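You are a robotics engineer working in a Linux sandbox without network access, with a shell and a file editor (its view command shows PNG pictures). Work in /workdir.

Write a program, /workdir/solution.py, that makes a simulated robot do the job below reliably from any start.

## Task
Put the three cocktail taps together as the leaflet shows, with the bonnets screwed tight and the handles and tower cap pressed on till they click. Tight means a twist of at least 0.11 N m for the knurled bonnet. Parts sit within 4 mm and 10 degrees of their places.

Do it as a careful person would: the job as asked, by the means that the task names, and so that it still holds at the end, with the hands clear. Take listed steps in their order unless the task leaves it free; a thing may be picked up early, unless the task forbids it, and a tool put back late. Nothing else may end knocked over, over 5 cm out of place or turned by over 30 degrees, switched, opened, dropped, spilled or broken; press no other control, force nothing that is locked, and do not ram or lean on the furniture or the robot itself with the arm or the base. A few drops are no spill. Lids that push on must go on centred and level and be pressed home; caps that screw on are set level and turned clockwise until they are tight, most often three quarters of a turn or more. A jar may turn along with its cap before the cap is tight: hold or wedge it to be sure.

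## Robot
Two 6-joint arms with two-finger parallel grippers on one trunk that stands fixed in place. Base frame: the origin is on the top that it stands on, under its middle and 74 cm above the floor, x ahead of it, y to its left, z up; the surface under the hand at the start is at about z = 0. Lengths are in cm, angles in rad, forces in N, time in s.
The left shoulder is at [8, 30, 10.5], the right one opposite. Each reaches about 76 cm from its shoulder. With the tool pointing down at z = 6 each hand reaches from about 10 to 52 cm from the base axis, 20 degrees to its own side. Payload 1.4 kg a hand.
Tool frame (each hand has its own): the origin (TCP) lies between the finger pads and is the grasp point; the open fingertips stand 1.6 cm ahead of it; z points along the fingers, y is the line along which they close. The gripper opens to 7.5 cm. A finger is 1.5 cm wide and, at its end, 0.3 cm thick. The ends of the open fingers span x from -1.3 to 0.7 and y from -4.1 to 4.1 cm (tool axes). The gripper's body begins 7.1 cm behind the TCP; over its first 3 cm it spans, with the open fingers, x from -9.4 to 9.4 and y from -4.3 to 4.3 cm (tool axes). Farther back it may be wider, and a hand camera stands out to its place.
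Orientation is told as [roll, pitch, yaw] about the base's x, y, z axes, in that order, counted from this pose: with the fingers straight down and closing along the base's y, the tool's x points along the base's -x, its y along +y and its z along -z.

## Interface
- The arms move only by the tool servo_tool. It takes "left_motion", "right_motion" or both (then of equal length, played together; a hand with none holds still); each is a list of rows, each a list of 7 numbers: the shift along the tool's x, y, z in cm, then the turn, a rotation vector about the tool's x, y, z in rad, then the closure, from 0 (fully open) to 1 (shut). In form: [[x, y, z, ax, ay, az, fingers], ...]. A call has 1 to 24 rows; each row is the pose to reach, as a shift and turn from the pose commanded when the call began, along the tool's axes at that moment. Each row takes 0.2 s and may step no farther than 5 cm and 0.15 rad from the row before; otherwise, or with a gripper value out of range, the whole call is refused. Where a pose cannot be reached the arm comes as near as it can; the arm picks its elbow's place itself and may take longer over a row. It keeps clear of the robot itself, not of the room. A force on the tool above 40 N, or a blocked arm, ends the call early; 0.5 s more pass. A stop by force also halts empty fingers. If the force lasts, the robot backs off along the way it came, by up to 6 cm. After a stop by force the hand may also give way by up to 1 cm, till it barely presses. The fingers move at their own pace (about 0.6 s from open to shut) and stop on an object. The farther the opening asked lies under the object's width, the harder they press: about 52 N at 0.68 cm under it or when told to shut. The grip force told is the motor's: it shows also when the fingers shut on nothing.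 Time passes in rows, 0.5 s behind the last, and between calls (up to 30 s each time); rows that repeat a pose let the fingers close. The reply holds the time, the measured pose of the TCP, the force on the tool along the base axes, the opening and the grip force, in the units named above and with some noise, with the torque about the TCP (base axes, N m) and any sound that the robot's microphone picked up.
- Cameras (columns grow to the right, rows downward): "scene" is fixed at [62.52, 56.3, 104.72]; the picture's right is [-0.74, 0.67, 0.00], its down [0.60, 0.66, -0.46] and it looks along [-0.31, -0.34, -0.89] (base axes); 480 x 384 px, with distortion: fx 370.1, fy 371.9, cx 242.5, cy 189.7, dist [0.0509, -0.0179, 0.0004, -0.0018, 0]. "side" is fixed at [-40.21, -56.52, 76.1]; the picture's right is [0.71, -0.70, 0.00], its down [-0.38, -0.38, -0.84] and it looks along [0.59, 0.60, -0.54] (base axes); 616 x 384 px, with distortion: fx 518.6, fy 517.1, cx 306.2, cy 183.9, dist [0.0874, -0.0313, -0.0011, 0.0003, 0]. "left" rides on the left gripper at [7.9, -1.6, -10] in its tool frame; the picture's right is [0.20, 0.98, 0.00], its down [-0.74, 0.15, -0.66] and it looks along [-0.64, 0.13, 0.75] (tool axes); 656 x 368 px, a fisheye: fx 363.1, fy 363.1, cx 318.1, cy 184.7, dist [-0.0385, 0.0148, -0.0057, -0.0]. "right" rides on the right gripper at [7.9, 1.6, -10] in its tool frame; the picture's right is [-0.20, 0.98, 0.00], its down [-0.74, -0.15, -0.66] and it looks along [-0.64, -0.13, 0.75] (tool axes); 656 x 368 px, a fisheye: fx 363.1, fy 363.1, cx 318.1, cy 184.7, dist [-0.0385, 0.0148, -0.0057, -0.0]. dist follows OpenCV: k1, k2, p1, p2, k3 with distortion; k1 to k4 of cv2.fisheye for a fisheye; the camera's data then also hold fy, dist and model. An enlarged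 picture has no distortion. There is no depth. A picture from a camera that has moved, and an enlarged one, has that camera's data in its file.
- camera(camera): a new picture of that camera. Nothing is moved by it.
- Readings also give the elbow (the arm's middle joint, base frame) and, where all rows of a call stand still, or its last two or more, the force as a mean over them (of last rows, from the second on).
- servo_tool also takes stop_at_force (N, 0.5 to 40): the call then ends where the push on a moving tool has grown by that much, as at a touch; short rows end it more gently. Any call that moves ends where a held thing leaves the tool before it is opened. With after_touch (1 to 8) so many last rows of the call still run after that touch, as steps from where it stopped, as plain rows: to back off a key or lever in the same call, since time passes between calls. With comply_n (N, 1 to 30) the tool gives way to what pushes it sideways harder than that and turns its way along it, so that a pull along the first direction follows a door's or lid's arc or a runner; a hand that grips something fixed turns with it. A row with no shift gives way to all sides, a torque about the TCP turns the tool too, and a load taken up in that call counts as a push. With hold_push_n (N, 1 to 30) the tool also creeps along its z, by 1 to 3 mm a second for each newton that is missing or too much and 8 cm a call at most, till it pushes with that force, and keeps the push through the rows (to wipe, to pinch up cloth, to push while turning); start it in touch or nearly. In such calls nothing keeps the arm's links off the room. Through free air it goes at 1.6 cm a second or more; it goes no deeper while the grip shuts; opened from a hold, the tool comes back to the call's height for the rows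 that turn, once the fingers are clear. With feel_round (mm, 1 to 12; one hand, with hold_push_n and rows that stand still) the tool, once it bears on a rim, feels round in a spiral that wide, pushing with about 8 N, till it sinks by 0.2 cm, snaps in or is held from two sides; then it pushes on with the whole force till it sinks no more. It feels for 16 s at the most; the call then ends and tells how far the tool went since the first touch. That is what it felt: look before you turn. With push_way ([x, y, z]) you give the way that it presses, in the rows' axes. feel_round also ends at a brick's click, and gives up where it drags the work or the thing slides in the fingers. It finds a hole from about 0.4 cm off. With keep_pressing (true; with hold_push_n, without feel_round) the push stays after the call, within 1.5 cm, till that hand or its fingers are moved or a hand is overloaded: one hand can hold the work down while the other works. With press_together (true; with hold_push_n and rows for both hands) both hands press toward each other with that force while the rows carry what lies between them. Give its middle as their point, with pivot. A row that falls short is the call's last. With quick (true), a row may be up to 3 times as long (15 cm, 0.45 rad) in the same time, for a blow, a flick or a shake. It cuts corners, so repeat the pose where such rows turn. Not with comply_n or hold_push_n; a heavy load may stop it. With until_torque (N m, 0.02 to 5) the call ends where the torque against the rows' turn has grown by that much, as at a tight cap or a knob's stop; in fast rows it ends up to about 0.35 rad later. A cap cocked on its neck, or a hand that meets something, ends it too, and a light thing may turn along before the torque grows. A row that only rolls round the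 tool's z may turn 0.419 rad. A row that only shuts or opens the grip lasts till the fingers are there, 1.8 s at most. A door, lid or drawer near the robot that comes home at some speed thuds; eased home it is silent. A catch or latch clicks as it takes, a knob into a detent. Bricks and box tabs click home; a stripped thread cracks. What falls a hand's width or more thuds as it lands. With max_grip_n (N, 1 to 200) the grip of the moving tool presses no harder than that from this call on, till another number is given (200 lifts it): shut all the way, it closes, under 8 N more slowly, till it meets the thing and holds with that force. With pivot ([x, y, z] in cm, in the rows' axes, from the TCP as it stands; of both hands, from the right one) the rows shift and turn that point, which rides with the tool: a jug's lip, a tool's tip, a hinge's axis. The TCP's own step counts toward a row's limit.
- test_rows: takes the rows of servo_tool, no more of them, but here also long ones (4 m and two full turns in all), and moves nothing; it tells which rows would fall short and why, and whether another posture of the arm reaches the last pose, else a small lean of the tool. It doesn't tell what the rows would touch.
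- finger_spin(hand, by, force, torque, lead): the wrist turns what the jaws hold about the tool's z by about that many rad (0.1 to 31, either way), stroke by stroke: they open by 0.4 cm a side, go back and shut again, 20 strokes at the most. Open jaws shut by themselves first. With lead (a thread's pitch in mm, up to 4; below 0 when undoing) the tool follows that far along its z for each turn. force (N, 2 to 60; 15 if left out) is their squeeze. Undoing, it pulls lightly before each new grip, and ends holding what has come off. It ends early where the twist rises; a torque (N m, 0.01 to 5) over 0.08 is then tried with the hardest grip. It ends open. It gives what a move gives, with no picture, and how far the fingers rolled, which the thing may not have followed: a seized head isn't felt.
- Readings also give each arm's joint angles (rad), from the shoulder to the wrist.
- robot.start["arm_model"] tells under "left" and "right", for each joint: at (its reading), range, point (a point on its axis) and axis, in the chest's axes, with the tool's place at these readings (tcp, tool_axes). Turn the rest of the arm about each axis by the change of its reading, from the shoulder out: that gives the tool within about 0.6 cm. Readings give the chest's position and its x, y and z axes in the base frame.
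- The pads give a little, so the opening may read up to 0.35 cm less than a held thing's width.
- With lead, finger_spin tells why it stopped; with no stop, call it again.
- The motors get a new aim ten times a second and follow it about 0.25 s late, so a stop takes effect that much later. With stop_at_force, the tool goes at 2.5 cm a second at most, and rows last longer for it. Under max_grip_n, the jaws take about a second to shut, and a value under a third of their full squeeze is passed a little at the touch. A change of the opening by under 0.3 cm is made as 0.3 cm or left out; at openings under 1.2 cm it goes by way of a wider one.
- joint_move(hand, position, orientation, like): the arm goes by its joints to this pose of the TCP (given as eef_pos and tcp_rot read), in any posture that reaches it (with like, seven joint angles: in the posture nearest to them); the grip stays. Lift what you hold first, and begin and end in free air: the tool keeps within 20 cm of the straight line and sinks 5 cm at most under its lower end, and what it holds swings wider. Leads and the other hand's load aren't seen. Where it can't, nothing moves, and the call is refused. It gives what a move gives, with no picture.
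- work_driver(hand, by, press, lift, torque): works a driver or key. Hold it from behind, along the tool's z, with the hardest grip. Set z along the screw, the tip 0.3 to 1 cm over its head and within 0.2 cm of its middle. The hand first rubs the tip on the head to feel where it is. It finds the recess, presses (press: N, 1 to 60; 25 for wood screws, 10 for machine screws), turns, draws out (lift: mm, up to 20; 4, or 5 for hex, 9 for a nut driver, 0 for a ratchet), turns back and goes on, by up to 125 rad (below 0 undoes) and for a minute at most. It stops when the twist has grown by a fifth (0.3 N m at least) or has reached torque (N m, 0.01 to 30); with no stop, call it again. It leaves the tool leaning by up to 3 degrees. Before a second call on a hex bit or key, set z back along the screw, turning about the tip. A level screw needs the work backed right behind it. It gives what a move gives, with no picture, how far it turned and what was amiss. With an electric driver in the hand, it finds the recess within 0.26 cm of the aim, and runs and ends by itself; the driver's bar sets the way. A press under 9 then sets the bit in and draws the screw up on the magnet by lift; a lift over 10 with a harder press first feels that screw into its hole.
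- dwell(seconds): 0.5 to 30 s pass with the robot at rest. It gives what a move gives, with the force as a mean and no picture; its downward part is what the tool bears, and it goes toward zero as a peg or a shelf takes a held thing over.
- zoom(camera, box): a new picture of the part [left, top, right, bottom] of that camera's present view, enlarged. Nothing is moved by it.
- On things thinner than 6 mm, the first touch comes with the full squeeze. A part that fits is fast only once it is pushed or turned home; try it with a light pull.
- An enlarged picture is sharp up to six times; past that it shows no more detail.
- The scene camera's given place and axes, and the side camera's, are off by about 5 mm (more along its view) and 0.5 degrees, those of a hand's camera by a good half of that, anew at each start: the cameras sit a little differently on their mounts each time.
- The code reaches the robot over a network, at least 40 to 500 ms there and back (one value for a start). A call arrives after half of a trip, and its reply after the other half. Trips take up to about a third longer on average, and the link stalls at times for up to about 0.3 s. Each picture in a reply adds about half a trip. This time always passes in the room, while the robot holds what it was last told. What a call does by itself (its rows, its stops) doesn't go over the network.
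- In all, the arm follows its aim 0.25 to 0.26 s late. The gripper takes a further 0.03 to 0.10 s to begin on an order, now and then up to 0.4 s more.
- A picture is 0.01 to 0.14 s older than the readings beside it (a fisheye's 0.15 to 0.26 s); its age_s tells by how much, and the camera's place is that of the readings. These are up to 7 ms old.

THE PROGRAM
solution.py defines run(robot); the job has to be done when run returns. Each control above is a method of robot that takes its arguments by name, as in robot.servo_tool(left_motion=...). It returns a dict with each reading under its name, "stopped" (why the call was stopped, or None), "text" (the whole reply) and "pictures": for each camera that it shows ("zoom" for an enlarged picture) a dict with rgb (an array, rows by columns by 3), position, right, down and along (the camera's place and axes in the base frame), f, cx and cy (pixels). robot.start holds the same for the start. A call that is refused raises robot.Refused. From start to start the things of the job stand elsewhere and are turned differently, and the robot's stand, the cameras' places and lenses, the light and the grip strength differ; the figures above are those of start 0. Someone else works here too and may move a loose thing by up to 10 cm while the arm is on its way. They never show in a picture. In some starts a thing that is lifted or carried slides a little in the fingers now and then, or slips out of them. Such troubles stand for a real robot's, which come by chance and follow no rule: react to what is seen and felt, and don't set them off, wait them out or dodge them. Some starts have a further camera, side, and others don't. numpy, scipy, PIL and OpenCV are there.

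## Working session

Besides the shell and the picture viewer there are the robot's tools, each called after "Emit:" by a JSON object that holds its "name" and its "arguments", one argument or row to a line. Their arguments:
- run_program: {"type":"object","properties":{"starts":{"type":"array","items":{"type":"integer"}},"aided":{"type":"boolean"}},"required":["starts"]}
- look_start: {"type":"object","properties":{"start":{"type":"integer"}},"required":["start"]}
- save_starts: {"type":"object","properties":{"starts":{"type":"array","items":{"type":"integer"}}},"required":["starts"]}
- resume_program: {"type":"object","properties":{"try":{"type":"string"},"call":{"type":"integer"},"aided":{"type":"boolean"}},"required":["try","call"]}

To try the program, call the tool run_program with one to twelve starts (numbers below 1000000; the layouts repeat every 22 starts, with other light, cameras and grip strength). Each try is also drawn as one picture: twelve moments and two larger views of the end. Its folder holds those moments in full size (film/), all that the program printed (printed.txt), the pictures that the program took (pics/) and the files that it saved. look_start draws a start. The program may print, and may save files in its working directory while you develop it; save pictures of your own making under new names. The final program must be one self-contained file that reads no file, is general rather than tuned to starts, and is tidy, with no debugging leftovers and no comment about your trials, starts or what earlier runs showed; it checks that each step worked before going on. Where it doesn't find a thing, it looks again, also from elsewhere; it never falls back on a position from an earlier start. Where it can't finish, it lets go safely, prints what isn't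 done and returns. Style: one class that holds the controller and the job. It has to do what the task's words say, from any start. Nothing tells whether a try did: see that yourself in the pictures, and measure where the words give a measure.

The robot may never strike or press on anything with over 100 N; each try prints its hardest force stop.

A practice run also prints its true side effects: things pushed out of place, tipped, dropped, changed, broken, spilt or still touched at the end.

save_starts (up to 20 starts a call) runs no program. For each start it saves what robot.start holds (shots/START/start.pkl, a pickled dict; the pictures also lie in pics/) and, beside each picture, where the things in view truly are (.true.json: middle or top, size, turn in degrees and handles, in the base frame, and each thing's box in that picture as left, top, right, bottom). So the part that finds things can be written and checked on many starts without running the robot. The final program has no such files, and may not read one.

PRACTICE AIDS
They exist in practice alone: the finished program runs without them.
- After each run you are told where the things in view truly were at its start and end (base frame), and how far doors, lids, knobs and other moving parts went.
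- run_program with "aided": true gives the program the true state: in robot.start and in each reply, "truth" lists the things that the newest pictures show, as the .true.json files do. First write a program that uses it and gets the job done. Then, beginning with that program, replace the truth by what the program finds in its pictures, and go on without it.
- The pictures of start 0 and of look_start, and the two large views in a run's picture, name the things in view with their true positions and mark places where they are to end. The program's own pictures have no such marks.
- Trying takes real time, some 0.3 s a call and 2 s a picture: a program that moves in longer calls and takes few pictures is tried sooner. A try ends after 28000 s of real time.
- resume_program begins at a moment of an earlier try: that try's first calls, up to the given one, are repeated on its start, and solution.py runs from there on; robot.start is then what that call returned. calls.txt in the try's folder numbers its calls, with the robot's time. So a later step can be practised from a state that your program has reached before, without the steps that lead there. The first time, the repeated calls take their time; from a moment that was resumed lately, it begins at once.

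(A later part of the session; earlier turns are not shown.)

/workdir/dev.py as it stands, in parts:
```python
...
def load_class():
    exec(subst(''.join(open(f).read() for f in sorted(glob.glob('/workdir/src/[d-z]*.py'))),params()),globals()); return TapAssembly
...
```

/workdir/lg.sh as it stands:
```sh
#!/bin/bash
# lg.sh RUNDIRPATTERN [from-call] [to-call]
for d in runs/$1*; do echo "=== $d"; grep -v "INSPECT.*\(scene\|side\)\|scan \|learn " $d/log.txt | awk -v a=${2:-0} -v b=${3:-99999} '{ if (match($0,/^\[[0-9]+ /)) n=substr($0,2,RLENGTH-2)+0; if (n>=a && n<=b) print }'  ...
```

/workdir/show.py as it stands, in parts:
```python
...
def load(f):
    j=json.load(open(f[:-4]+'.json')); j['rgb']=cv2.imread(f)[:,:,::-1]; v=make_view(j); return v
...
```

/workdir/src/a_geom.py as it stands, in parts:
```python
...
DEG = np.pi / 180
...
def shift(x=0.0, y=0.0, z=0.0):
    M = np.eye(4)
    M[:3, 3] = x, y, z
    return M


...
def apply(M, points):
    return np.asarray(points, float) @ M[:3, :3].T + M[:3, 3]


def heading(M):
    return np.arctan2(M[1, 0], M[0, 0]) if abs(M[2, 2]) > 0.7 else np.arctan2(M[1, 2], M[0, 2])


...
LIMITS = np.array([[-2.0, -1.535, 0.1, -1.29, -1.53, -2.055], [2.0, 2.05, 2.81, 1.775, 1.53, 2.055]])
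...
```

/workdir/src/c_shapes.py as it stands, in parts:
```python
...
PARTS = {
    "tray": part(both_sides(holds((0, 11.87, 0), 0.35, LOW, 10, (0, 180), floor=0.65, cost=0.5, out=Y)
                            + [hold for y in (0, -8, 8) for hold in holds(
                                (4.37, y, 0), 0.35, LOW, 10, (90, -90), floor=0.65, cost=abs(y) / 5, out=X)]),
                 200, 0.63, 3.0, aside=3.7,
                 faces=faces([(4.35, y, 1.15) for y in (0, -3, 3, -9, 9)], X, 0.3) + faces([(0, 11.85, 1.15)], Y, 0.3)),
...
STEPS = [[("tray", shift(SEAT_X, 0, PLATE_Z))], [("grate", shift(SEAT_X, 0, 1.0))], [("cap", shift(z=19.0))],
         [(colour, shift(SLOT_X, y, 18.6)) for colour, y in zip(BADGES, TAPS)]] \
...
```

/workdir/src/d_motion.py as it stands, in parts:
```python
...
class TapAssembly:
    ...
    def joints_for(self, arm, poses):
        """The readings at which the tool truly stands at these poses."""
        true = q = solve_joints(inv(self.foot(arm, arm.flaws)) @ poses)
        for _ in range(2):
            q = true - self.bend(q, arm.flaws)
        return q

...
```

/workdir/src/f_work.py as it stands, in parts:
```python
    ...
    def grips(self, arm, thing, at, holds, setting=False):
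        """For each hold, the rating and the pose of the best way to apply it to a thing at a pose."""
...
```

```bash
cd /workdir && cat dev.py && cat show.py && cat study3.py
```

```text
import json,re,pickle,glob,sys,time
import numpy as np, cv2
np.set_printoptions(suppress=True,precision=3,linewidth=190)
def params(): return json.load(open('/workdir/params.json'))
def subst(src,par,nd=3): return re.sub(r'\$(\w+)',lambda m:repr(round(float(par[m.group(1)]),nd)),src)
def source(f): return open('/workdir/src/'+f).read()
exec(source('a_geom.py')+source('b_vision.py'))
def shapes(par=None):
    g=dict(globals()); exec(subst(source('c_shapes.py'),par or params(),6),g); return g
exec(subst(source('c_shapes.py'),params()))
from tile import tile
def draw(s,M,view,im=None,k=1,col=(0,255,0),gamma=.7,spacing=5):
    if im is None: im=cv2.resize((255*(np.clip(view.rgb[:,:,::-1],0,255)/255)**gamma).astype(np.uint8),None,fx=k,fy=k,interpolation=cv2.INTER_CUBIC)
    for p in outline(s,M,view,spacing)[2]: cv2.circle(im,tuple(np.round(((p+.5)*k-.5)*16).astype(int)),14,col,-1,cv2.LINE_AA,4)
    return im
def pinhole(p,f=None,size=None):
    """remap a start picture to a pinhole one"""
    H,W=p['rgb'].shape[:2]; f=f or p['f']; w,h=size or (W,H); K=np.array([[p['f'],0,p['cx']],[0,p.get('fy',p['f']),p['cy']],[0,0,1]]); N=np.array([[f,0,w/2],[0,f,h/2],[0,0,1]])
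    if p.get('model')=='fisheye': m=cv2.fisheye.initUndistortRectifyMap(K,np.array(p['dist']),np.eye(3),N,(w,h),cv2.CV_32FC1)
    else: m=cv2.initUndistortRectifyMap(K,np.array(p.get('dist',[0.]*5)),np.eye(3),N,(w,h),cv2.CV_32FC1)
    return dict(p,rgb=cv2.remap(np.ascontiguousarray(p['rgb']),*m,cv2.INTER_CUBIC,borderMode=cv2.BORDER_REPLICATE),f=f,cx=w/2,cy=h/2)
def refine(groups,free,sched=(3,3,2,2,1.5,1.5,1,1,.8,.8),pw=20,save=True):
    """groups: Records with M, items=[(maker(g)->shape, view)], spread, pivot(optional)"""
    par=params(); n=len(free)
    for G in groups: G.M0=G.M.copy(); G.pivot=getattr(G,'pivot',np.eye(4))
    for sg in sched:
        g0=shapes(par); gs=[shapes({**par,f:par[f]+1e-4}) for f in free]
        A=np.zeros((n,n)); b=np.zeros(n); keep=[]
        for G in groups:
            rows=[]
            for mk,v in G.items:
                s=mk(g0); P,Q,uv,nr=outline(s,G.M,v,5); N=inv(v.pose)@G.M; eye=inv(N)[:3,3]; step=5*norm(eye)/v.f
                if not len(P): continue
                P0=edges(s,eye,step)[0]; idx=np.array([np.argmin(np.abs(P0-p).sum(1)) for p in P])
                g=v.f/Q[:,2:]*np.c_[nr,-(nr*Q[:,:2]).sum(1)/Q[:,2]]@N[:3,:3]; Jp=np.zeros((len(P),n))
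                for j,gg in enumerate(gs):
                    P1=edges(mk(gg),eye,step)[0]
                    if P1.shape==P0.shape: Jp[:,j]=((P1-P0)[idx]*g).sum(1)/1e-4
                Jp[np.abs(Jp)>2e3]=0; g=g@G.pivot[:3,:3]
                off,w=edge_peaks(v,uv,nr,int(3*sg+2)); a=w*np.exp(-.5*(off/sg)**2); tot=a.sum(1)
                rows.append(np.c_[g,np.cross(apply(inv(G.pivot),P),g),tot/(tot+.15),(a*off).sum(1)/(tot+1e-9),Jp])
            r=np.vstack(rows); Jm,W,tgt,Jp=r[:,:6],r[:,6],r[:,7],r[:,8:]; G.match=W.mean()
            pr=np.diag(np.square(2/np.array(G.spread))); sofar=untwist(inv(G.M0@G.pivot)@G.M@G.pivot)
            Hm=inv(Jm.T@(Jm*W[:,None])+pr); B=Jm.T@(Jp*W[:,None]); gm=Jm.T@(W*tgt)*1.3-pr@sofar
            A+=Jp.T@(Jp*W[:,None])-B.T@Hm@B; b+=Jp.T@(W*tgt)*1.3-B.T@Hm@gm; keep.append((Hm,B,gm))
        x=np.linalg.solve(A+pw*np.eye(n),b)
        for f,d in zip(free,x): par[f]=round(par[f]+float(d),4)
        for G,(Hm,B,gm) in zip(groups,keep): G.M=G.M@G.pivot@twist(Hm@(gm-B@x))@inv(G.pivot)
    print({k:round(par[k],3) for k in free}); print(np.round([G.match for G in groups],2))
    if save: json.dump(par,open('/workdir/params.json','w'))
    return shapes(par)
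def setp(**kw):
    p=params(); p.update(kw); json.dump(p,open('/workdir/params.json','w'))
def base_of(h): return shift(6,30*SIDE[h])
def grid(r,step,dims=2):
    a=np.arange(-r,r+1e-6,step); return np.array([(x,y,0) for x in a for y in a])
def coarse(s,M,v,r=3,step=.4,yaws=(0,),depths=(0,)):
    """shift across the view"""
    best=(-9,M); d=apply(M,(0,0,0))-v.pose[:3,3]; d/=norm(d); u=np.cross(d,v.pose[:3,0]); u/=norm(u); off=grid(r,step)@np.array([u,np.cross(d,u),d])
    for a in yaws:
        for dd in depths:
            N=shift(*(d*dd))@M@turn(2,a*DEG); sc=scores(s,N,[v],off,step); i=sc.argmax()
            if sc[i]>best[0]: best=(sc[i],shift(*off[i])@N)
    return best[1]
def handview(e,mount=np.eye(4)):
    h=e['h']; v=make_view(e['pic']); F=base_of(h)@read_pose(e['read'],h); v.pose=F@mount@inv(F)@v.pose; v.screens=moved(F,fingers(e['read'][h+'_width']).solids); v.tool=F; return v
def load_class():
    exec(subst(''.join(open(f).read() for f in sorted(glob.glob('/workdir/src/[d-z]*.py'))),params()),globals()); return TapAssembly
def lastrun(): return sorted(glob.glob('/workdir/runs/*'))[-1]
def state(run,n):
    T=load_class(); d=T.__new__(T); vars(d).update(pickle.load(open(glob.glob('/workdir/runs/%03d_*/state_%d.pkl'%(run,n))[0],'rb'))); [setattr(a,'name',a.hand) for a in d.arms if hasattr(a,'hand')]; return d
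def loadpic(f):
    j=json.load(open(f[:-4]+'.json')); j['rgb']=cv2.imread(f)[:,:,::-1]; return make_view(j)
def runpics(run):
    L=pickle.load(open(run+'/log.pkl','rb')); zs=[e[0] for e in L['log'] if e[1]=='zoom']
    return L,dict(zip(zs,sorted(glob.glob(run+'/pics/*_zoom.png'),key=lambda f:int(f.split('/')[-1].split('_')[0]))[-len(zs):]))
def laststate(run):
    T=load_class(); d=T.__new__(T); f=max(glob.glob(run+'/state_*.pkl'),key=lambda f:int(f.split('_')[-1][:-4])); vars(d).update(pickle.load(open(f,'rb'))); return d
def replay(d,L,P,n,but=()):
    """the view of call n, situated as things are in d"""
    v=loadpic(P[n]); v.n=n; d.reply=[e[3] for e in L['log'] if e[0]<=n and 't' in e[3]][-1]
    for a in d.arms: a.read=read_pose(d.reply,a.name)
    sn=next((s for s in L['snaps'] if s['n']==n),None)
    if sn: v.arm=next(a for a in d.arms if a.name==sn['hand']); v.arm.read=sn['told']@inv(v.arm.mount); v.joints=d.joints(v.arm)
    else: v.pose=next(c for c in d.cameras if c.name==next(e[2]['camera'] for e in L['log'] if e[0]==n)).pose
    return d.situate(v,but)
KINDS={'drip tray':'tray','drip grate':'grate','negroni badge':'red','spritz badge':'orange','mojito badge':'green','valve lever':'lever','nylon bush':'bush','knurled bonnet':'bonnet','tap handle':'handle','tower cap':'cap'}
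def truths(S,stand,L=None):
    T={}
    for ts in [json.load(open(f))['things'] for f in glob.glob(f'/workdir/shots/{S}/pics/*.true.json')]+([e[3].get('truth') or [] for e in L['log']] if L else []):
        for t in ts: T[(t['name'],round(t['centre'][0]),round(t['centre'][1]))]=t
    out=[Record(kind=KINDS[t['name']],pose=stand@shift(*t['centre'][:2],t['foot_top_z'][0])@turn(2,(t['yaw']+90)*DEG)) for t in T.values()]
    red=next(t for t in out if t.kind=='red'); return out+[Record(kind='rack',pose=levelled(red.pose,0))]
def endstate(run):
    """state at the end of a run"""
    if isinstance(run,str) and '/' not in run: run='/workdir/runs/'+run
    d=laststate(run); L=pickle.load(open(run+'/log.pkl','rb')); d.things=L['things']; d.stand=L['stand']
    for a,s in zip(d.arms,L['arms']): vars(a).update(s)
    d.reply=[e[3] for e in L['log'] if 't' in e[3]][-1]; return d,L
import sys
from dev import *
def pics(run):
    L=pickle.load(open(run+'/log.pkl','rb')); zs=[e[0] for e in L['log'] if e[1]=='zoom']
    fs=sorted(glob.glob(run+'/pics/*_zoom.png'),key=lambda f:int(f.split('/')[-1].split('_')[0]))[-len(zs):]
    return L,dict(zip(zs,fs))
def load(f):
    j=json.load(open(f[:-4]+'.json')); j['rgb']=cv2.imread(f)[:,:,::-1]; v=make_view(j); return v
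if __name__=='__main__':
    a=sys.argv[1:]; run=lastrun()
    if a and a[0].startswith('r'): run=glob.glob('/workdir/runs/%03d*'%int(a[0][1:]))[0] if '_' not in a[0] else '/workdir/runs/'+a[0][1:]; a=a[1:]
    cols=3; w=520; raw=False
    while a and a[0][0] in 'cwx':
        if a[0][0]=='c': cols=int(a[0][1:])
        elif a[0][0]=='w': w=int(a[0][1:])
        else: raw=True
        a=a[1:]
    L,P=pics(run); ims=[]; want=[]
    for x in a:
        if '-' in x: lo,hi=map(int,x.split('-')); want+=[n for n in P if lo<=n<=hi]
        else: want.append(int(x))
    for n in (want or P):
        v=load(P[n]); k=w/max(v.size); im=cv2.resize((255*(cv2.imread(P[n])/255)**.75).astype(np.uint8),None,fx=k,fy=k,interpolation=cv2.INTER_AREA if k<1 else cv2.INTER_CUBIC); t=str(n)
        for F in L['fits']:
            if F['n']==n and not raw:
                v.pose=F['C']; v.screens=F['screens']; draw(F['s'],F['M'],v,im,k,spacing=7/k,col=(0,255,0) if F['match']>.6 else (0,0,255)); t+=' %s %.2f'%(F['who'][:7],F['match'])
        cv2.putText(im,t[:60],(4,16),0,.5,(0,255,255),1); ims.append(im)
    tile(ims,'/workdir/view/a.png',cols)
from dev import *
import dev
def world(run):
    T=load_class(); d=T.__new__(T); f=min(glob.glob('/workdir/runs/'+run+'/state_*.pkl'),key=lambda f:int(f.split('_')[-1][:-4])); vars(d).update(pickle.load(open(f,'rb')))
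    for t in d.things: t.tumbled=getattr(t,'tumbled',False)
    for a in d.arms: a.barred=[]; a.read=chain(d.parking(a))[6]; a.drift=np.eye(4)
    d.room=[np.array([[-1.0, 0, 0, -TABLE[1][0]]]), np.array([[0, -1.0, 0, -TABLE[1][1]]])] + moved(d.stand, [cone(4.5, 0, 4.5, 10), rod((0, 0, 7), (-25, 0, 66), 3)] + [S for y in (30, -30) for S in moved(shift(6, y), [cone(4, 0, 6.5, 16), block((-3.6, -10, 0), (3.6, 10, 0.2))])])
    d.reply={'left_width':7.5,'right_width':7.5,'t':0}
    return d
def name(m):
    k=m.thing.kind; h=m.hold
    return '%s%d%s%s(%.1f)'%(m.arm.name[0],round(np.arccos(-h.pose[2,2])/DEG),'R' if k in BADGES and h.width>2 else 'x' if k=='tray' and h.out[0] else '','' if m.final else '>',m.value)
def sim(d,kind,goal,routes=True):
    out=[]; d.piece=None
    for hop in range(6):
        t0=time.time(); m=d.next_move(kind,goal)
        if m.value<-9: out.append('NONE'); break
        s=name(m); d.piece=t=m.thing; arm=m.arm
        if routes:
            try:
                pose=d.grips(arm,t,t.pose,[m.hold])[1][0]; t.pose=pose@inv(m.hold.pose); arm.width=m.hold.opening
                d.route(arm,d.parking(arm),d.joints_for(arm,shift(z=2)@pose@shift(z=-3)))
                t.grip=inv(m.hold.pose); t.hold=m.hold; arm.held=t
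                p2=d.grips(arm,t,m.place,[m.hold],True)[1][0]; L=PARTS[kind].lift
                p=d.route(arm,d.joints_for(arm,shift(z=L)@pose),d.joints_for(arm,shift(z=L)@p2))
                P=d.frames(arm,spaced(p,3))[6]@t.grip; tl=np.arccos(np.clip(P[:,:3,2]@P[-1,:3,2],-1,1).min())/DEG
                if tl>25: s+='~%d'%tl
            except dev.Setback as e: s+='!ROUTE'
            arm.held=None; arm.width=7.5
        if time.time()-t0>12: s+='[%ds]'%(time.time()-t0)
        out.append(s); t.pose=m.place
        if m.final: break
    t=d.piece or next((t for t in d.things if t.kind==kind and not t.done and not t.lost),None)
    if t: t.pose=goal; t.done=t.placed=True
    if t and kind=='bonnet':
        try: a,h,p=d.choose_stroke(t); out.append('s%s%d'%(a.name[0],len(p)))
        except dev.Setback: out.append('sNONE')
        t.pose=shift(z=-.5)@goal
    if t and PARTS[kind].click:
        p=d.prod(t,Z*(BOUNDS[kind][1,2]-.5),-Z,0,75 if kind=='handle' else 20); out.append('p%.1f'%p.value)
    d.piece=None
    return kind[:3]+':'+','.join(out)
if __name__=='__main__':
    for run in sys.argv[1:]:
        d=world(run); row=[]; t0=time.time()
        for step in STEPS:
            for kind,goal in (d.best_order(step) if len(step)>1 else step): row.append(sim(d,kind,goal))
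        print(run,round(time.time()-t0),*row,flush=True)
```

```bash
cd /workdir && W=190 ./lg.sh 036_start67 448 470; W=190 ./lg.sh 036_start67 662 790 | grep -v "SCAN" | head -70
```

```text
=== runs/036_start67
[448 976s] sight_on_tower match 0.79 206 moved mm [-1.3 0.7 1.8] deg [0. 0.3 -0. ]
[448 976s] SEEN bush True [-10.16 7.87 19.58] [-0.1 0.3 -30. ] tilt 0.3 true [29.3, 18.3, 19.9] [19.4, 20.4] -34.0 0
[448 976s] checkpoint done bush 1162
[448 976s] STEP bonnet [-10.03 7.8 19.1 ]
[448 976s] fetch bonnet left tilt 30.0 w 2.9 [0. 0. 0.]
[451 989s] INSPECT bonnet left no match 0.09 paint 0.0 share 0.99 n 280 at [-24.07 -32.78 -0.38] -130.0 tilt 0.11
[451 989s] SETBACK the bonnet is not where it was true [19.7, -34.9, 1.1] [0.0, 2.2] -71.0 0
[451 989s] checkpoint setback 1173
[454 993s] INSPECT bonnet left no match 0.04 paint 0.0 share 1.0 n 346 at [-23.08 -31.37 -0.15] -130.0 tilt 0.09
[457 997s] INSPECT bonnet left sure match 0.63 paint 1.0 share 1.0 n 365 at [-16.83 -38.62 0.23] -0.01 tilt 1.19
[457 997s] fetch bonnet left tilt 35.0 w 2.9 [0. 0. 0.]
[460 1006s] INSPECT bonnet left sure match 0.7 paint 1.0 share 1.0 n 292 at [-16.71 -38.45 0.05] -70.01 tilt 0.55
[466 1017s] approach off mm [0.4 -0.7 0.9] deg [-0.1 0.1 -0.1] F [-2.1, 5.2, -0.3] T [0.01, 0.0, 0.02] w 5.19 0.1
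[468 1022s] lifted off mm [0. 0. 0.] deg [0. -0. -0.] F [-1.8, 5.6, -1.5] T [-0.01, 0.0, -0.02] w 2.77 34.7
[468 1022s] carry bonnet 81 88 top 25.27 tilt 0.76 cpu 2.7
[470 1030s] measure_grip match 0.65 365 moved mm [3. -1. 1.1] deg [-0.1 -0.6 0.1]
=== runs/036_start67
[662 1456s] sight_on_tower match 0.74 195 moved mm [-2.2 -1.4 0.8] deg [0.2 0. 0. ]
[662 1456s] SEEN bush True [-10.25 -0.14 19.48] [0.2 -0.1 60. ] tilt 0.18 true [29.2, 10.5, 19.9] [19.4, 20.4] -96.0 0
[662 1456s] checkpoint done bush 1673
[662 1456s] STEP bush [-10.03 -7.8 19.4 ]
[662 1456s] fetch bush left tilt 25.0 w 1.9 [0. 0. 0.]
[667 1476s] INSPECT bush left no match 0.12 paint 0.25 share 1.01 n 321 at [-14.86 -27.53 0.03] -70.0 tilt 0.05
[667 1476s] SETBACK the bush is not where it was true [25.6, -16.0, 0.5] [0.0, 1.0] -88.0 0
[667 1476s] checkpoint setback 1688
[670 1483s] INSPECT bush left no match 0.12 paint 0.0 share 0.95 n 292 at [-14.56 -28.25 -0.04] -70.0 tilt 0.15
[676 1498s] INSPECT bush right sure match 0.7 paint 1.0 share 1.0 n 310 at [-13.69 -26.66 0.2 ] 0.0 tilt 0.65
[676 1498s] fetch bush left tilt 25.0 w 1.9 [0. 0. 0.]
[681 1514s] INSPECT bush left sure match 0.78 paint 1.0 share 1.0 n 288 at [-14.02 -26.38 0.06] -70.0 tilt 0.35
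[684 1521s] approach off mm [0.1 -0.1 1.6] deg [-0.2 -0.3 -0.2] F [0.8, 0.2, 1.4] T [0.04, 0.02, 0.0] w 4.08 0.0
[686 1526s] lifted off mm [0. 0. 0.] deg [0. -0. -0.] F [1.5, -3.2, -0.3] T [-0.02, -0.02, -0.03] w 1.69 22.8
[686 1526s] carry bush 29 32 top 24.04 tilt 1.65 cpu 0.9
[687 1530s] > {} ['heard: thud', 'stopped in row 6 (left hand): the held thing left the tool; the commanded pose is now the measured one']
[687 1530s] SETBACK the bush slipped out of the fingers true [25.7, -4.4, 0.9] [-0.4, 2.1] -134.0 90
[687 1530s] checkpoint setback 1732
[693 1540s] INSPECT bush left sure match 0.66 paint 0.99 share 1.0 n 236 at [-13.52 -15.43 1.16] 133.34 tilt 94.89
[695 1553s] INSPECT bush left no match 0.74 paint 0.0 share 1.0 n 260 at [-13.42 -15.29 1.18] 135.67 tilt 90.11
[698 1559s] INSPECT bush left no match 0.8 paint 0.1 share 0.76 n 187 at [-9.76 -11.87 3.82] 89.87 tilt 82.91
[699 1559s] INSPECT bush left no match 0.42 paint 0.5 share 0.94 n 221 at [-10.34 -8.62 3.81] -89.75 tilt 91.89
[700 1559s] INSPECT bush left no match 0.72 paint 0.16 share 1.0 n 263 at [-13.99 -14.49 1.27] -43.85 tilt 87.17
[703 1568s] INSPECT bush left sure match 0.72 paint 0.92 share 1.0 n 180 at [-14.11 -14.51 1.3 ] -44.21 tilt 89.13
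[707 1586s] INSPECT bush right no match 0.77 paint 0.16 share 0.99 n 280 at [-14. -14.67 1.04] -44.61 tilt 88.19
[710 1590s] INSPECT bush right no match 0.6 paint 0.0 share 1.0 n 168 at [-7.35 -12.53 3.47] -90.0 tilt 88.95
[711 1590s] INSPECT bush right no match 0.54 paint 0.0 share 0.98 n 115 at [-8.04 -13.65 1.59] 89.92 tilt 88.96
[712 1590s] INSPECT bush right no match 0.83 paint 0.0 share 0.49 n 103 at [1.32 -18.77 2.28] -35.04 tilt 90.37
[721 1614s] INSPECT bush right no match 0.07 paint 0.0 share 1.0 n 299 at [-7.3 -31.52 2.31] 91.46 tilt 88.0
[729 1629s] INSPECT bush right no match 0.09 paint 0.0 share 1.0 n 205 at [-13.13 -17.19 0.95] 127.97 tilt 88.88
[732 1633s] INSPECT bush right no match 0.81 paint 0.04 share 1.0 n 256 at [-14.18 -14.82 1.16] -44.17 tilt 89.5
[733 1633s] INSPECT bush right sure match 0.79 paint 0.75 share 1.0 n 256 at [-13.46 -15.48 1.12] 136.89 tilt 88.58
[735 1643s] INSPECT bush right no match 0.77 paint 0.49 share 1.0 n 248 at [-13.17 -15.39 1.1 ] 135.83 tilt 88.29
[738 1647s] INSPECT bush right no match 0.0 paint 0.0 share 0.0 n 0 at [-0.77 -2.06 1.54] -148.0 tilt 90.0
[739 1647s] INSPECT bush right no match 0.51 paint 0.19 share 1.0 n 152 at [2.45 -30.98 2.42] 174.82 tilt 89.94
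[740 1647s] INSPECT bush right no match 0.54 paint 0.2 share 0.38 n 66 at [2.12 -34.4 2.27] 175.25 tilt 89.73
[744 1662s] INSPECT bush left no match 0.43 paint 0.04 share 0.8 n 177 at [-24.73 18.6 1. ] -169.72 tilt 90.05
[745 1662s] INSPECT bush left no match 0.0 paint 0.0 share 0.0 n 0 at [-8.8 -4. 3.44] -120.0 tilt 90.0
[746 1662s] INSPECT bush left no match 0.55 paint 1.0 share 0.74 n 143 at [-4.96 11.1 1.58] -80.78 tilt 91.08
[750 1677s] INSPECT bush right no match 0.32 paint 0.9 share 0.91 n 117 at [-20.79 -45.82 -0.14] 0.08 tilt 4.43
[751 1677s] INSPECT bush right no match 0.37 paint 1.0 share 0.76 n 58 at [-20.34 -45.55 0.98] 171.28 tilt 89.86
[752 1677s] INSPECT bush right no match 0.0 paint 0.0 share 0.0 n 0 at [6.2 -27.1 0.94] 176.0 tilt 90.0
[756 1692s] INSPECT bush left no match 0.67 paint 0.25 share 1.01 n 188 at [12.99 28.53 1.67] -1.52 tilt 86.78
[757 1692s] INSPECT bush left no match 0.61 paint 0.29 share 0.8 n 185 at [12.82 21.15 0.95] -1.33 tilt 86.57
[758 1692s] INSPECT bush left no match 0.62 paint 0.0 share 0.8 n 192 at [12.74 18.27 0.91] -1.39 tilt 86.52
[762 1708s] INSPECT bush right no match 0.47 paint 0.42 share 0.66 n 94 at [8.3 -47.07 0.95] 149.55 tilt 89.87
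[763 1708s] INSPECT bush right no match 0.42 paint 0.0 share 0.8 n 155 at [9.75 -44.69 0.97] 149.92 tilt 90.47
[764 1708s] INSPECT bush right no match 0.41 paint 0.11 share 0.81 n 167 at [11.2 -42.34 0.95] 149.85 tilt 90.6
[767 1720s] INSPECT bush right sure match 0.68 paint 1.0 share 1.0 n 191 at [-14.13 -14.68 1.33] -44.14 tilt 89.08
[769 1729s] INSPECT bush right sure match 0.75 paint 0.97 share 1.0 n 207 at [-13.84 -14.69 1.22] -44.23 tilt 89.21
[769 1729s] fetch bush right tilt 70.0 w 1.9 [0. 0. 0.]
[772 1736s] INSPECT bush right sure match 0.6 paint 0.42 share 0.97 n 190 at [-13.86 -14.69 1.4 ] -45.47 tilt 82.17
[775 1742s] approach off mm [0.4 -0.5 0. ] deg [-0.2 -0.2 -0. ] F [-0.4, -1.5, 0.4] T [-0.01, 0.04, 0.02] w 4.07 0.1
[776 1745s] > {'max_grip_n': 25} ['stopped in row 1 (right hand): the held thing left the tool; the commanded pose is now the measured one']
[776 1745s] SETBACK the fingers closed on 0.0 cm, not on 1.9 cm true [25.8, -4.0, 0.9] [-0.4, 2.1] -135.0 90
[776 1745s] checkpoint setback 1974
[782 1753s] INSPECT bush right no match 0.18 paint 1.0 share 1.0 n 296 at [-23.54 -15.98 0.13] 0.12 tilt 5.09
[783 1753s] INSPECT bush right no match 0.64 paint 0.0 share 1.0 n 270 at [-11.58 -12.49 5.75] -89.96 tilt 88.58
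[784 1753s] INSPECT bush right no match 0.28 paint 0.75 share 1.0 n 231 at [-10.74 -8.78 4.18] -90.81 tilt 86.87
[787 1765s] INSPECT bush right no match 0.35 paint 0.01 share 1.0 n 173 at [-18.22 -22.07 0.92] -148.64 tilt 84.97
[788 1765s] INSPECT bush right no match 0.49 paint 0.44 share 1.01 n 207 at [-13.24 -5.82 4.74] -90.0 tilt 85.76
[789 1765s] INSPECT bush right sure match 0.73 paint 0.83 share 1.0 n 158 at [-14.1 -14.07 1.45] -45.13 tilt 88.35
```

```bash
cd /workdir && W=170 ./lg.sh 036_start67 815 1010 | grep -v "SCAN\|stroke\|scan" | head -70; W=190 ./lg.sh 036_start67 1193 1260 | head -40
```

```text
=== runs/036_start67
[815 1826s] sight_on_tower match 0.82 138 moved mm [-0.9 -1.2 -0.3] deg [0.9 -0.5 -0. ]
[815 1826s] SEEN bush True [-10.12 -7.91 19.37] [0.5 -1. 60. ] tilt 1.06 true [29.3, 2.7, 19.9] [19.4, 20.4] -54.0 0
[815 1826s] checkpoint done bush 2062
[815 1826s] STEP bonnet [-10.03 -7.8 19.1 ]
[815 1826s] fetch bonnet left tilt 40.0 w 2.9 [0. 0. 0.]
[819 1849s] INSPECT bonnet left no match 0.23 paint 0.23 share 1.0 n 292 at [-1.68 16.74 -0.03] -80.0 tilt 0.28
[819 1849s] SETBACK the bonnet is not where it was true [16.0, -5.1, 1.1] [0.0, 2.2] -55.0 0
[819 1849s] checkpoint setback 2084
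[822 1854s] INSPECT bonnet left no match 0.1 paint 0.0 share 1.0 n 344 at [-1.87 16.39 0.08] -80.0 tilt 0.07
[825 1857s] INSPECT bonnet left no match 0.29 paint 1.0 share 0.44 n 66 at [-26.6 9.52 0.11] 0.0 tilt 0.15
[826 1857s] INSPECT bonnet left no match 0.2 paint 0.0 share 0.41 n 71 at [-23.1 11.07 0.06] 0.0 tilt 0.02
[827 1857s] INSPECT bonnet left no match 0.16 paint 1.0 share 0.53 n 177 at [-6.33 18.81 0.11] 0.0 tilt 0.79
[830 1862s] INSPECT bonnet left no match 0.19 paint 0.83 share 0.57 n 205 at [4.98 20.2 -0.01] -0.01 tilt 1.45
[831 1862s] INSPECT bonnet left no match 0.24 paint 0.0 share 0.17 n 56 at [9.15 16.4 -0.03] -0.0 tilt 0.1
[832 1862s] INSPECT bonnet left no match 0.64 paint 0.0 share 0.19 n 63 at [-12.36 17.9 -0.34] 0.0 tilt 0.85
[835 1868s] INSPECT bonnet left no match 0.15 paint 1.0 share 0.67 n 196 at [6.48 5.83 -0.05] -0.0 tilt 0.06
[839 1880s] INSPECT bonnet left no match 0.14 paint 0.28 share 0.71 n 244 at [-8.06 18.54 0.01] -0.0 tilt 0.04
[840 1880s] INSPECT bonnet left no match 0.44 paint 0.0 share 0.15 n 50 at [-28.87 13.8 -0.05] -0.0 tilt 0.44
[841 1880s] INSPECT bonnet left no match 0.17 paint 0.71 share 0.48 n 178 at [-24.51 12.07 -0.07] -0.0 tilt 0.24
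[858 1891s] INSPECT bonnet left no match 0.6 paint 0.0 share 0.15 n 46 at [-23.75 19.58 -0.07] 0.0 tilt 1.32
[859 1891s] INSPECT bonnet left no match 0.21 paint 1.0 share 0.65 n 237 at [-16.18 21.71 -0.08] 0.0 tilt 0.82
[860 1891s] INSPECT bonnet left no match 0.12 paint 0.0 share 0.99 n 331 at [-8.11 25.28 -0.03] 0.0 tilt 0.2
[863 1897s] INSPECT bonnet left no match 0.13 paint 0.0 share 1.0 n 298 at [26.16 13.69 -0.01] -0.0 tilt 0.16
[864 1897s] INSPECT bonnet left no match 0.11 paint 0.0 share 1.0 n 344 at [10.23 1.83 0.21] 0.0 tilt 0.07
[865 1897s] INSPECT bonnet left no match 0.1 paint 0.0 share 0.94 n 294 at [23.57 10.88 0.1 ] 0.0 tilt 0.23
[869 1907s] INSPECT bonnet left no match 0.0 paint 0.0 share 0.0 n 0 at [-24.1 -16.6 0. ] 0.0 tilt 0.0
[870 1907s] INSPECT bonnet left no match 0.56 paint 0.0 share 0.07 n 24 at [-27.09 15.69 0.05] -0.0 tilt 0.02
[874 1917s] INSPECT bonnet left no match 0.17 paint 1.0 share 0.55 n 191 at [-7.37 47.33 0.03] 0.0 tilt 0.04
[875 1917s] INSPECT bonnet left no match 0.25 paint 0.0 share 0.8 n 148 at [11.71 50.52 -0.14] -0.0 tilt 0.18
[876 1917s] INSPECT bonnet left no match 0.16 paint 0.0 share 1.0 n 182 at [-35.34 28.75 0.1 ] 0.0 tilt 0.16
[881 1929s] INSPECT bonnet right no match 0.05 paint 0.0 share 0.56 n 200 at [7.56 -28.28 -0.04] 0.0 tilt 0.03
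[882 1929s] INSPECT bonnet right no match 0.13 paint 1.0 share 0.58 n 210 at [6.47 -21.9 0.05] -0.0 tilt 0.19
[883 1929s] INSPECT bonnet right no match 0.15 paint 0.0 share 0.4 n 124 at [27.06 -23.89 -0.13] 0.0 tilt 0.16
[886 1935s] INSPECT bonnet right no match 0.57 paint 0.0 share 0.5 n 179 at [-23.38 -15.71 0.15] 0.0 tilt 0.57
[887 1935s] INSPECT bonnet right sure match 0.64 paint 1.0 share 0.99 n 203 at [-19.56 -45.41 0.36] 0.0 tilt 0.96
[887 1935s] fetch bonnet right tilt 30.0 w 2.9 [0. 0. 0.]
[890 1944s] INSPECT bonnet right sure match 0.65 paint 1.0 share 0.99 n 293 at [-19.57 -45.41 0.14] 60.0 tilt 0.31
[893 1950s] approach off mm [-0.2 0.6 0.2] deg [0.3 -0.1 -0.3] F [0.4, 0.1, -0.7] T [0.02, -0.01, 0.0] w 5.1 0.1
[895 1956s] lifted off mm [0. 0. 0.] deg [-0. 0. 0.] F [-0.2, -0.2, -2.1] T [-0.02, -0.03, -0.01] w 2.78 34.1
[895 1956s] carry bonnet 98 104 top 25.27 tilt 1.68 cpu 0.7
[897 1961s] measure_grip match 0.65 390 moved mm [0.7 1.5 -0.4] deg [0. -0.6 -0.1]
[899 1964s] sight_place match 0.78 992 moved mm [0.5 1.1 -0.2] deg [-0. -0. 0.1]
[899 1964s] CROSS bonnet right hand [30.81 3.38 24.12] z [0.25 0.43] true [29.3, 18.3, 19.7] [18.6, 20.8] -72.0 0
[901 1968s] approach off mm [0.1 -0. -0.4] deg [0.2 0.3 -0.1] F [2.6, 3.1, 2.6] T [-0.02, 0.01, -0.03] w 2.78 34.0
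[902 1972s] low off mm [-0.5 0.8 4.6] deg [0.6 -0.3 -0. ] F [0.2, 0.7, 6.9] T [-0.06, -0.02, 0.01] w 2.78 34.7
[902 1972s] true [29.3, 18.3, 19.7] [18.6, 20.8] -72.0 0
[903 1972s] measure_grip match 0.62 376 moved mm [-0.1 -0.2 0.1] deg [0.4 -0.1 0. ]
[903 1972s] release off mm [-0.6 0.6 1.7] deg [1. -0.4 0. ] F [0.2, 0.7, 6.9] T [-0.06, -0.02, 0.01] w 2.78 34.7
[903 1972s] true [29.2, 2.7, 20.5] [19.4, 21.6] -71.0 0
[906 1977s] sight_place match 0.77 1029 moved mm [-0.3 -0.5 -0.5] deg [-0. 0.1 0.1]
[907 1977s] sight_on_tower match 0.72 225 moved mm [0.8 1. -0.7] deg [1.8 -0.8 0. ]
[907 1977s] SEEN bonnet True [-9.93 -7.67 19.03] [1.3 -1.7 60. ] tilt 1.99 true [29.3, 18.3, 19.7] [18.6, 20.8] -72.0 0
[909 1982s] sight_place match 0.74 1177 moved mm [1.1 0.3 -0.1] deg [0.1 0.1 -0.2]
[911 1989s] approach off mm [0.6 0.6 -1.1] deg [-0. 0.1 -0. ] F [2.4, 1.7, 2.8] T [0.0, 0.0, 0.02] w 5.08 0.2
[965 2143s] > {'hold_push_n': 3, 'until_torque': 0.15} ['stopped in row 4 (right hand): the torque grew by the amount asked; the commanded pose is now the measured one']
[970 2152s] > {'hold_push_n': 3, 'until_torque': 0.15} ['stopped in row 3 (right hand): the torque grew by the amount asked; the commanded pose is now the measured one']
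[975 2159s] sight_place match 0.72 1272 moved mm [-0.4 -0.2 -0.3] deg [-0. 0.1 0. ]
[976 2159s] sight_on_tower match 0.71 222 moved mm [-0.1 1.2 -0.4] deg [1.6 -0. -0. ]
[976 2159s] SEEN bonnet True [-10.04 -7.65 18.56] [1.6 -0. -0. ] tilt 1.63 true [29.3, 18.3, 19.7] [18.6, 20.8] -72.0 0
[976 2159s] checkpoint done bonnet 2369
[976 2159s] STEP bonnet [-10.03 0. 19.1 ]
[976 2159s] fetch bonnet left tilt 30.0 w 2.9 [0. 0. 0.]
[980 2176s] INSPECT bonnet left no match 0.12 paint 0.0 share 1.0 n 226 at [-22.35 24.68 0.03] 20.0 tilt 0.03
[980 2176s] SETBACK the bonnet is not where it was true [29.3, 2.7, 19.7] [18.6, 20.8] -75.0 0
[980 2176s] checkpoint setback 2380
[983 2182s] INSPECT bonnet left no match 0.1 paint 0.0 share 1.0 n 356 at [-23.96 25.85 0.02] 20.0 tilt 0.15
[986 2186s] INSPECT bonnet left no match 0.16 paint 0.0 share 0.48 n 172 at [-20.1 21.01 -0.08] 0.0 tilt 0.29
[987 2186s] INSPECT bonnet left no match 0.25 paint 0.0 share 1.0 n 229 at [-30.47 11.65 -0.17] 0.0 tilt 0.52
[988 2186s] INSPECT bonnet left no match 0.09 paint 0.11 share 1.0 n 252 at [-11.45 26.93 -0. ] 0.0 tilt 0.03
=== runs/036_start67
[1193 2619s] pressed true [29.3, 18.3, 25.0] [20.9, 29.1] -109.0 0
[1193 2619s] checkpoint done handle 2793
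[1193 2619s] STEP handle [-10.03 -7.8 20.9 ]
[1193 2619s] fetch handle right tilt 35.0 w 2.36 [0. 0. 0.]
[1196 2625s] INSPECT handle right sure match 0.8 paint 0.0 share 1.0 n 239 at [3.76 -27.89 1.44] 21.88 tilt 0.27
[1200 2633s] approach off mm [-0.1 0.2 0.5] deg [0. -0.2 -0. ] F [1.5, 0.6, 0.8] T [0.0, 0.04, 0.03] w 4.6 0.0
[1202 2638s] lifted off mm [0. 0. 0.] deg [0. 0. 0.] F [-0.1, 0.2, -2.0] T [0.03, -0.06, -0.04] w 2.26 59.1
[1202 2638s] SETBACK a pose is out of the right arm's reach true [43.2, -17.3, 9.3] [5.2, 13.4] -88.0 0
[1202 2638s] checkpoint setback 2808
[1202 2638s] SETBACK a pose is out of the right arm's reach true [43.2, -17.3, 9.3] [5.2, 13.4] -88.0 0
[1202 2638s] checkpoint setback 2808
[1202 2638s] carry handle 25 25 top 5.24 tilt 0.13 cpu 0.0
[1204 2644s] low off mm [2.3 -1.3 3.7] deg [-0.1 -0.9 -0.1] F [-1.5, 0.4, 5.9] T [0.0, 0.17, -0.02] w 2.26 58.9
[1204 2644s] true [41.1, -36.6, 4.1] [0.0, 8.2] -120.0 1
[1204 2644s] release off mm [2.3 -1.3 0.7] deg [-0.1 -0.9 -0.1] F [-1.5, 0.4, 5.9] T [0.0, 0.17, -0.02] w 2.26 58.9
[1204 2644s] true [41.1, -36.6, 4.1] [0.0, 8.2] -120.0 1
[1209 2655s] SCAN 1209 right handle 3
[1210 2655s] INSPECT handle right sure match 0.73 paint 0.0 share 1.0 n 252 at [1.95 -47.06 0.43] -0.0 tilt 0.25
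[1212 2666s] INSPECT handle right sure match 0.78 paint 0.0 share 1.0 n 293 at [1.86 -46.94 0.36] -0.0 tilt 0.75
[1212 2666s] fetch handle right tilt 40.0 w 2.36 [0. 0. 0.]
[1215 2672s] INSPECT handle right sure match 0.79 paint 0.0 share 1.0 n 238 at [1.86 -47.17 0.11] -10.0 tilt 0.66
[1220 2682s] approach off mm [0.4 -0.2 -1. ] deg [0.2 -0.1 -0. ] F [2.0, -0.4, 0.8] T [0.0, 0.02, 0.0] w 4.56 0.1
[1222 2686s] lifted off mm [0. 0. 0.] deg [0. 0. 0.] F [-0.4, 1.3, -2.3] T [-0.01, -0.04, 0.02] w 2.27 59.5
[1222 2686s] carry handle 72 76 top 25.21 tilt 0.6 cpu 1.5
[1224 2692s] measure_grip match 0.8 253 moved mm [0.1 0.4 0.4] deg [0.1 -0.1 -0. ]
[1226 2696s] sight_place match 0.76 806 moved mm [-0.2 1.2 -0. ] deg [-0. 0.1 -0.1]
[1226 2696s] CROSS handle right hand [30.75 3.49 27.15] z [0.32 0.55] true [29.3, 2.9, 27.1] [22.9, 31.2] -50.0 1
[1230 2703s] approach off mm [0.1 -0. 0. ] deg [-0.2 0.1 0.2] F [1.7, 1.3, 2.4] T [-0.01, 0.02, 0.05] w 2.27 58.9
[1231 2706s] low off mm [-0.3 0.3 3.2] deg [0.5 -0.5 -0. ] F [-0.1, -1.0, 5.7] T [-0.14, 0.09, 0.02] w 2.27 59.3
[1231 2706s] true [29.4, 2.8, 25.1] [21.0, 29.2] -51.0 0
[1232 2706s] measure_grip match 0.79 253 moved mm [-0.1 -0.1 0. ] deg [0.2 0. 0.1]
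[1232 2706s] release off mm [-0.4 0.1 0.2] deg [0.7 -0.4 0. ] F [-0.1, -1.0, 5.7] T [-0.14, 0.09, 0.02] w 2.27 59.3
[1232 2706s] true [29.4, 2.8, 25.1] [21.0, 29.2] -51.0 0
[1235 2711s] sight_place match 0.73 666 moved mm [1.6 -0.5 -0.3] deg [0. 0.3 -0.1]
[1236 2711s] sight_on_tower match 0.8 205 moved mm [-0.7 -1.1 1.8] deg [0.3 -0.4 0. ]
[1236 2711s] SEEN handle True [-10.07 -7.88 21.08] [0.1 -0.6 60. ] tilt 0.54 true [29.3, 2.7, 25.1] [21.0, 29.2] -50.0 0
[1236 2711s] prod right [-9.96 -7.67 30.26] z [0.47 0.81 -0.34]
[1239 2718s] sight_place match 0.75 258 moved mm [1.6 1. -1.3] deg [-0.2 0.8 -0.1]
[1241 2724s] approach off mm [0.5 0.3 0.8] deg [0.2 -0.1 -0.1] F [0.2, -0.5, 0.1] T [0.01, 0.01, 0.03] w 0.0 41.2
```

```bash
cd /workdir && grep "INSPECT" runs/036_start67/log.txt | grep sure | head -14 | sed 's/  */ /g' | cut -c1-150; W=170 ./lg.sh 036_start67 985 1060 | grep "sure\|fetch"; python3 - <<'E'
from dev import *
L=pickle.load(open('runs/036_start67/log.pkl','rb')); st=L['stand']
seen={}
for e in L['log']:
    for t in e[3].get('truth') or []:
        if 'bonnet' in t['name'] or 'bush' in t['name']:
            p=apply(st,t['centre'])
            if p[2]<2:
                k=(t['name'][-6:],round(p[0]),round(p[1])); seen.setdefault(k,[e[0],e[0]])[1]=e[0]
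for k,v in seen.items(): print(k,v)
E
```

```text
[6 6s] INSPECT leaflet scene sure match 0.85 paint 0.88 share 1.0 n 168 at [14.27 36.96 0.06] -1.22 tilt 0.69
[11 6s] INSPECT tray scene sure match 0.76 paint 0.0 share 1.0 n 251 at [-14.19 31.93 0.03] -2.54 tilt 0.41
[17 6s] INSPECT bush scene sure match 0.77 paint 1.0 share 1.0 n 59 at [-17.88 -18.27 0.01] -0.0 tilt 0.07
[19 6s] INSPECT bonnet scene sure match 0.63 paint 1.0 share 1.01 n 86 at [-23.89 -32.22 -0.04] -0.0 tilt 0.06
[25 6s] INSPECT bush side sure match 0.83 paint 1.0 share 1.0 n 76 at [-13.35 -29.21 0. ] -0.0 tilt 0.12
[26 6s] INSPECT bonnet side sure match 0.62 paint 0.0 share 1.0 n 85 at [-1.92 16.48 0.11] -0.0 tilt 0.02
[41 6s] INSPECT grate scene sure match 0.8 paint 0.93 share 0.72 n 549 at [ 4.37 30.56 -0.3 ] 167.99 tilt 0.24
[42 6s] INSPECT cap scene sure match 0.83 paint 1.0 share 1.0 n 89 at [10.3 8.8 0.03] 0.0 tilt 0.02
[48 6s] INSPECT bonnet side sure match 0.53 paint 1.0 share 1.0 n 86 at [-23.73 24.93 -0.06] 0.0 tilt 0.14
[77 174s] INSPECT bush right sure match 0.76 paint 1.0 share 1.0 n 252 at [-25.79 -8.02 0.32] 0.0 tilt 0.31
[82 191s] INSPECT stocked rack right sure match 0.78 paint 0.94 share 0.91 n 473 at [ -1.24 -27.97 0.05] 1.88 tilt 0.1
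[87 212s] INSPECT tray left sure match 0.87 paint 0.0 share 0.78 n 204 at [-14.46 32. -0.19] -2.32 tilt 0.72
[141 372s] INSPECT grate left sure match 0.84 paint 0.43 share 0.64 n 671 at [ 3.65 30.27 -0.02] 167.1 tilt 0.27
[193 500s] INSPECT cap left sure match 0.81 paint 0.5 share 1.0 n 271 at [9.83 8.85 0.05] -30.0 tilt 0.4
[1032 2258s] INSPECT bonnet left sure match 0.62 paint 1.0 share 1.0 n 303 at [-23.49 -15.51 0.2 ] 0.0 tilt 0.45
[1032 2258s] fetch bonnet right tilt 40.0 w 2.9 [0. 0. 0.]
[1036 2271s] INSPECT bonnet right sure match 0.62 paint 1.0 share 1.0 n 293 at [-23.48 -15.72 -0.03] 90.0 tilt 0.29
[1044 2289s] measure_grip match 0.64 404 moved mm [1.1 1.1 -0. ] deg [-0. 0. -0.]
[1050 2300s] measure_grip match 0.62 368 moved mm [0. 0. -0.1] deg [0.2 -0.2 -0. ]
('n bush', -27, -9) [1, 648]
('n bush', -19, -19) [1, 432]
('n bush', -15, -27) [1, 685]
('bonnet', -25, -16) [1, 1041]
('bonnet', -21, -46) [1, 894]
('bonnet', -25, -33) [3, 62]
('bonnet', -18, -39) [456, 467]
('n bush', -15, -16) [687, 775]
('n bush', -15, -15) [776, 798]
```

```bash
cd /workdir && cp -r src old/src_036 && cat > t1.py <<'E'
from dev import *
T=load_class()
def st(run,n):
    d=T.__new__(T); vars(d).update(pickle.load(open(f'runs/{run}/state_{n}.pkl','rb'))); d.reply={'left_width':7.5,'right_width':7.5,'t':0}; return d
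d=st('036_start67',1202); arm=d.arms[1]; th=arm.held; mv=th.move
print(th.grip@th.hold.pose)
r,p=d.grips(arm,th,mv.place,[th.hold],True); print(r,mv.value)
for up in (0,2,4): 
    print(d.joints_for(arm,shift(z=up)@p[0]), d.joints_for(arm,shift(z=up)@p[0]@inv(th.hold.pose)@inv(th.grip)))
print(LIMITS)
d=st('036_start79',125)
for t in d.things: print(t.kind,t.lost,None if t.lost else (apply(inv(d.stand),t.pose[:3,3]).round(1),round(heading(inv(d.stand)@t.pose)/DEG)))
tray=next(t for t in d.things if t.kind=='tray'); H=PARTS['tray'].holds
for a in d.arms:
    print(a.name,'take',d.grips(a,tray,tray.pose,H)[0].reshape(2,-1,16).max(2).round(1).tolist())
    print(a.name,'put',d.grips(a,tray,STEPS[0][0][1],H,True)[0].reshape(2,-1,16).max(2).round(1).tolist())
print(d.unseen)
E
OMP_NUM_THREADS=1 python3 t1.py
```

```text
[[ 1.     0.     0.003  0.025]
 [-0.     1.     0.001 -0.028]
 [-0.003 -0.001  1.     0.043]
 [ 0.     0.     0.     1.   ]]
[-9.] 3.8418876619747375
[1.089 0.555 0.258 2.014 0.536 1.05 ] [1.091 0.559 0.248 2.019 0.539 1.052]
[nan nan nan nan nan nan] [nan nan nan nan nan nan]
[nan nan nan nan nan nan] [nan nan nan nan nan nan]
[[-2.    -1.535  0.1   -1.29  -1.53  -2.055]
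 [ 2.     2.05   2.81   1.775  1.53   2.055]]
tower False (array([39.2,  1.1,  0. ]), 0)
leaflet True None
rack False (array([ 45.4, -27.9,   0. ]), 24)
grate False (array([35.2, 25.4,  0. ]), 172)
tray False (array([56.6, 28.7,  0. ]), 0)
cap False (array([46.7, 21.2,  0. ]), 0)
bush False (array([ 26.3, -36.8,   0. ]), 0)
bonnet False (array([ 10.4, -14.1,   0. ]), 0)
bush False (array([ 23. , -31.3,   0. ]), 0)
bush False (array([ 15.2, -12.9,   0. ]), 0)
bonnet False (array([39.9, 43.3,  0. ]), 0)
bonnet False (array([ 16.6, -30.6,   0. ]), 0)
green False (array([ 42.5, -21.5,   1.4]), 24)
handle False (array([ 47.3, -19.4,   1.4]), 24)
lever False (array([ 37.8, -23.6,   0.5]), 24)
red False (array([ 45.4, -27.9,   1.4]), 24)
handle False (array([ 50.1, -25.8,   1.4]), 24)
lever False (array([ 40.6, -30. ,   0.5]), 24)
orange False (array([ 48.2, -34.3,   1.4]), 24)
handle False (array([ 52.9, -32.2,   1.4]), 24)
lever False (array([ 43.4, -36.4,   0.5]), 24)
left take [[-9.0, -9.0, -9.0, -9.0], [-9.0, -9.0, -9.0, -9.0]]
left put [[2.7, -9.0, -9.0, -1.4], [2.7, 2.6, 2.6, 2.6]]
right take [[-9.0, -9.0, -9.0, -9.0], [-9.0, -9.0, -9.0, -9.0]]
right put [[2.7, -9.0, -1.4, -9.0], [2.7, 2.6, 2.5, 2.6]]
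[array([[ 1.,  0.,  0., 99.],
       [ 0.,  1.,  0., 99.],
       [ 0.,  0.,  1., 28.],
       [-1., -0., -0., -9.],
       [-0., -1., -0., 99.],
       [-0., -0., -1.,  0.]])]
```

```bash
cd /workdir && grep "INSPECT" runs/036_start79/log.txt | grep "sure\|leaflet\|tray" | sed 's/  */ /g' | cut -c1-150; ls runs/036_start79 runs/036_start79/pics | head -20; python3 show.py r036_start79 c2 w640 1 2
```

```text
[6 6s] INSPECT stocked rack scene sure match 0.83 paint 0.92 share 0.73 n 325 at [ 5.98 -29.06 0.57] 23.56 tilt 0.18
[10 6s] INSPECT tray scene no match 0.4 paint 0.0 share 0.94 n 227 at [-7.02 39.55 0.54] 98.02 tilt 0.4
[11 6s] INSPECT tray scene no match 0.4 paint 0.0 share 0.93 n 230 at [-5.73 40.33 0.17] 98.2 tilt 0.32
[12 6s] INSPECT tray scene no match 0.27 paint 0.0 share 0.89 n 217 at [-12.07 48.56 0.02] 97.07 tilt 0.19
[16 6s] INSPECT grate side sure match 0.82 paint 1.0 share 0.97 n 692 at [-3.77 24.38 0.77] 171.51 tilt 2.51
[17 6s] INSPECT tray side no match 0.54 paint 0.0 share 0.59 n 141 at [ 2.88 35.18 -0.92] 174.76 tilt 0.82
[19 6s] INSPECT bush scene sure match 0.8 paint 1.0 share 0.79 n 67 at [-24.12 -13.87 0.09] -0.0 tilt 0.22
[20 6s] INSPECT bush scene sure match 0.77 paint 1.0 share 1.0 n 94 at [-16.42 -32.29 0.17] -0.0 tilt 0.3
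[21 6s] INSPECT bonnet scene sure match 0.69 paint 1.0 share 1.0 n 127 at [-22.83 -31.52 0.1 ] -0.0 tilt 0.14
[27 6s] INSPECT tray side no match 0.42 paint 0.0 share 1.0 n 239 at [-31.4 11.4 -0.42] 144.37 tilt 0.77
[28 6s] INSPECT bonnet side sure match 0.63 paint 1.0 share 0.89 n 54 at [ 1.02 42.2 -0.15] -0.0 tilt 0.05
[29 6s] INSPECT bonnet side sure match 0.73 paint 1.0 share 1.0 n 85 at [-28.86 -15.02 -0.04] 0.0 tilt 0.05
[32 6s] INSPECT bush side sure match 0.82 paint 1.0 share 1.0 n 63 at [-13.09 -37.83 -0.05] -0.0 tilt 0.09
[70 134s] INSPECT tray left sure match 0.78 paint 0.0 share 0.91 n 227 at [17.66 27.46 -0.05] -0.04 tilt 0.19
[71 134s] INSPECT cap left sure match 0.78 paint 1.0 share 1.0 n 271 at [ 7.65 20.1 0.43] -0.0 tilt 0.29
runs/036_start79:
calls.txt
film
film.png
log.pkl
log.txt
pics
printed.txt
solution.py
state_125.pkl

runs/036_start79/pics:
000_left.json
000_left.png
000_right.json
000_right.png
000_scene.json
000_scene.png
000_side.json
000_side.pngTraceback (most recent call last):
  File "/workdir/show.py", line 23, in <module>
    v=load(P[n]); k=w/max(v.size); im=cv2.resize((255*(cv2.imread(P[n])/255)**.75).astype(np.uint8),None,fx=k,fy=k,interpolation=cv2.INTER_AREA if k<1 else cv2.INTER_CUBIC); t=str(n)
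           ~^^^
KeyError: 1
```

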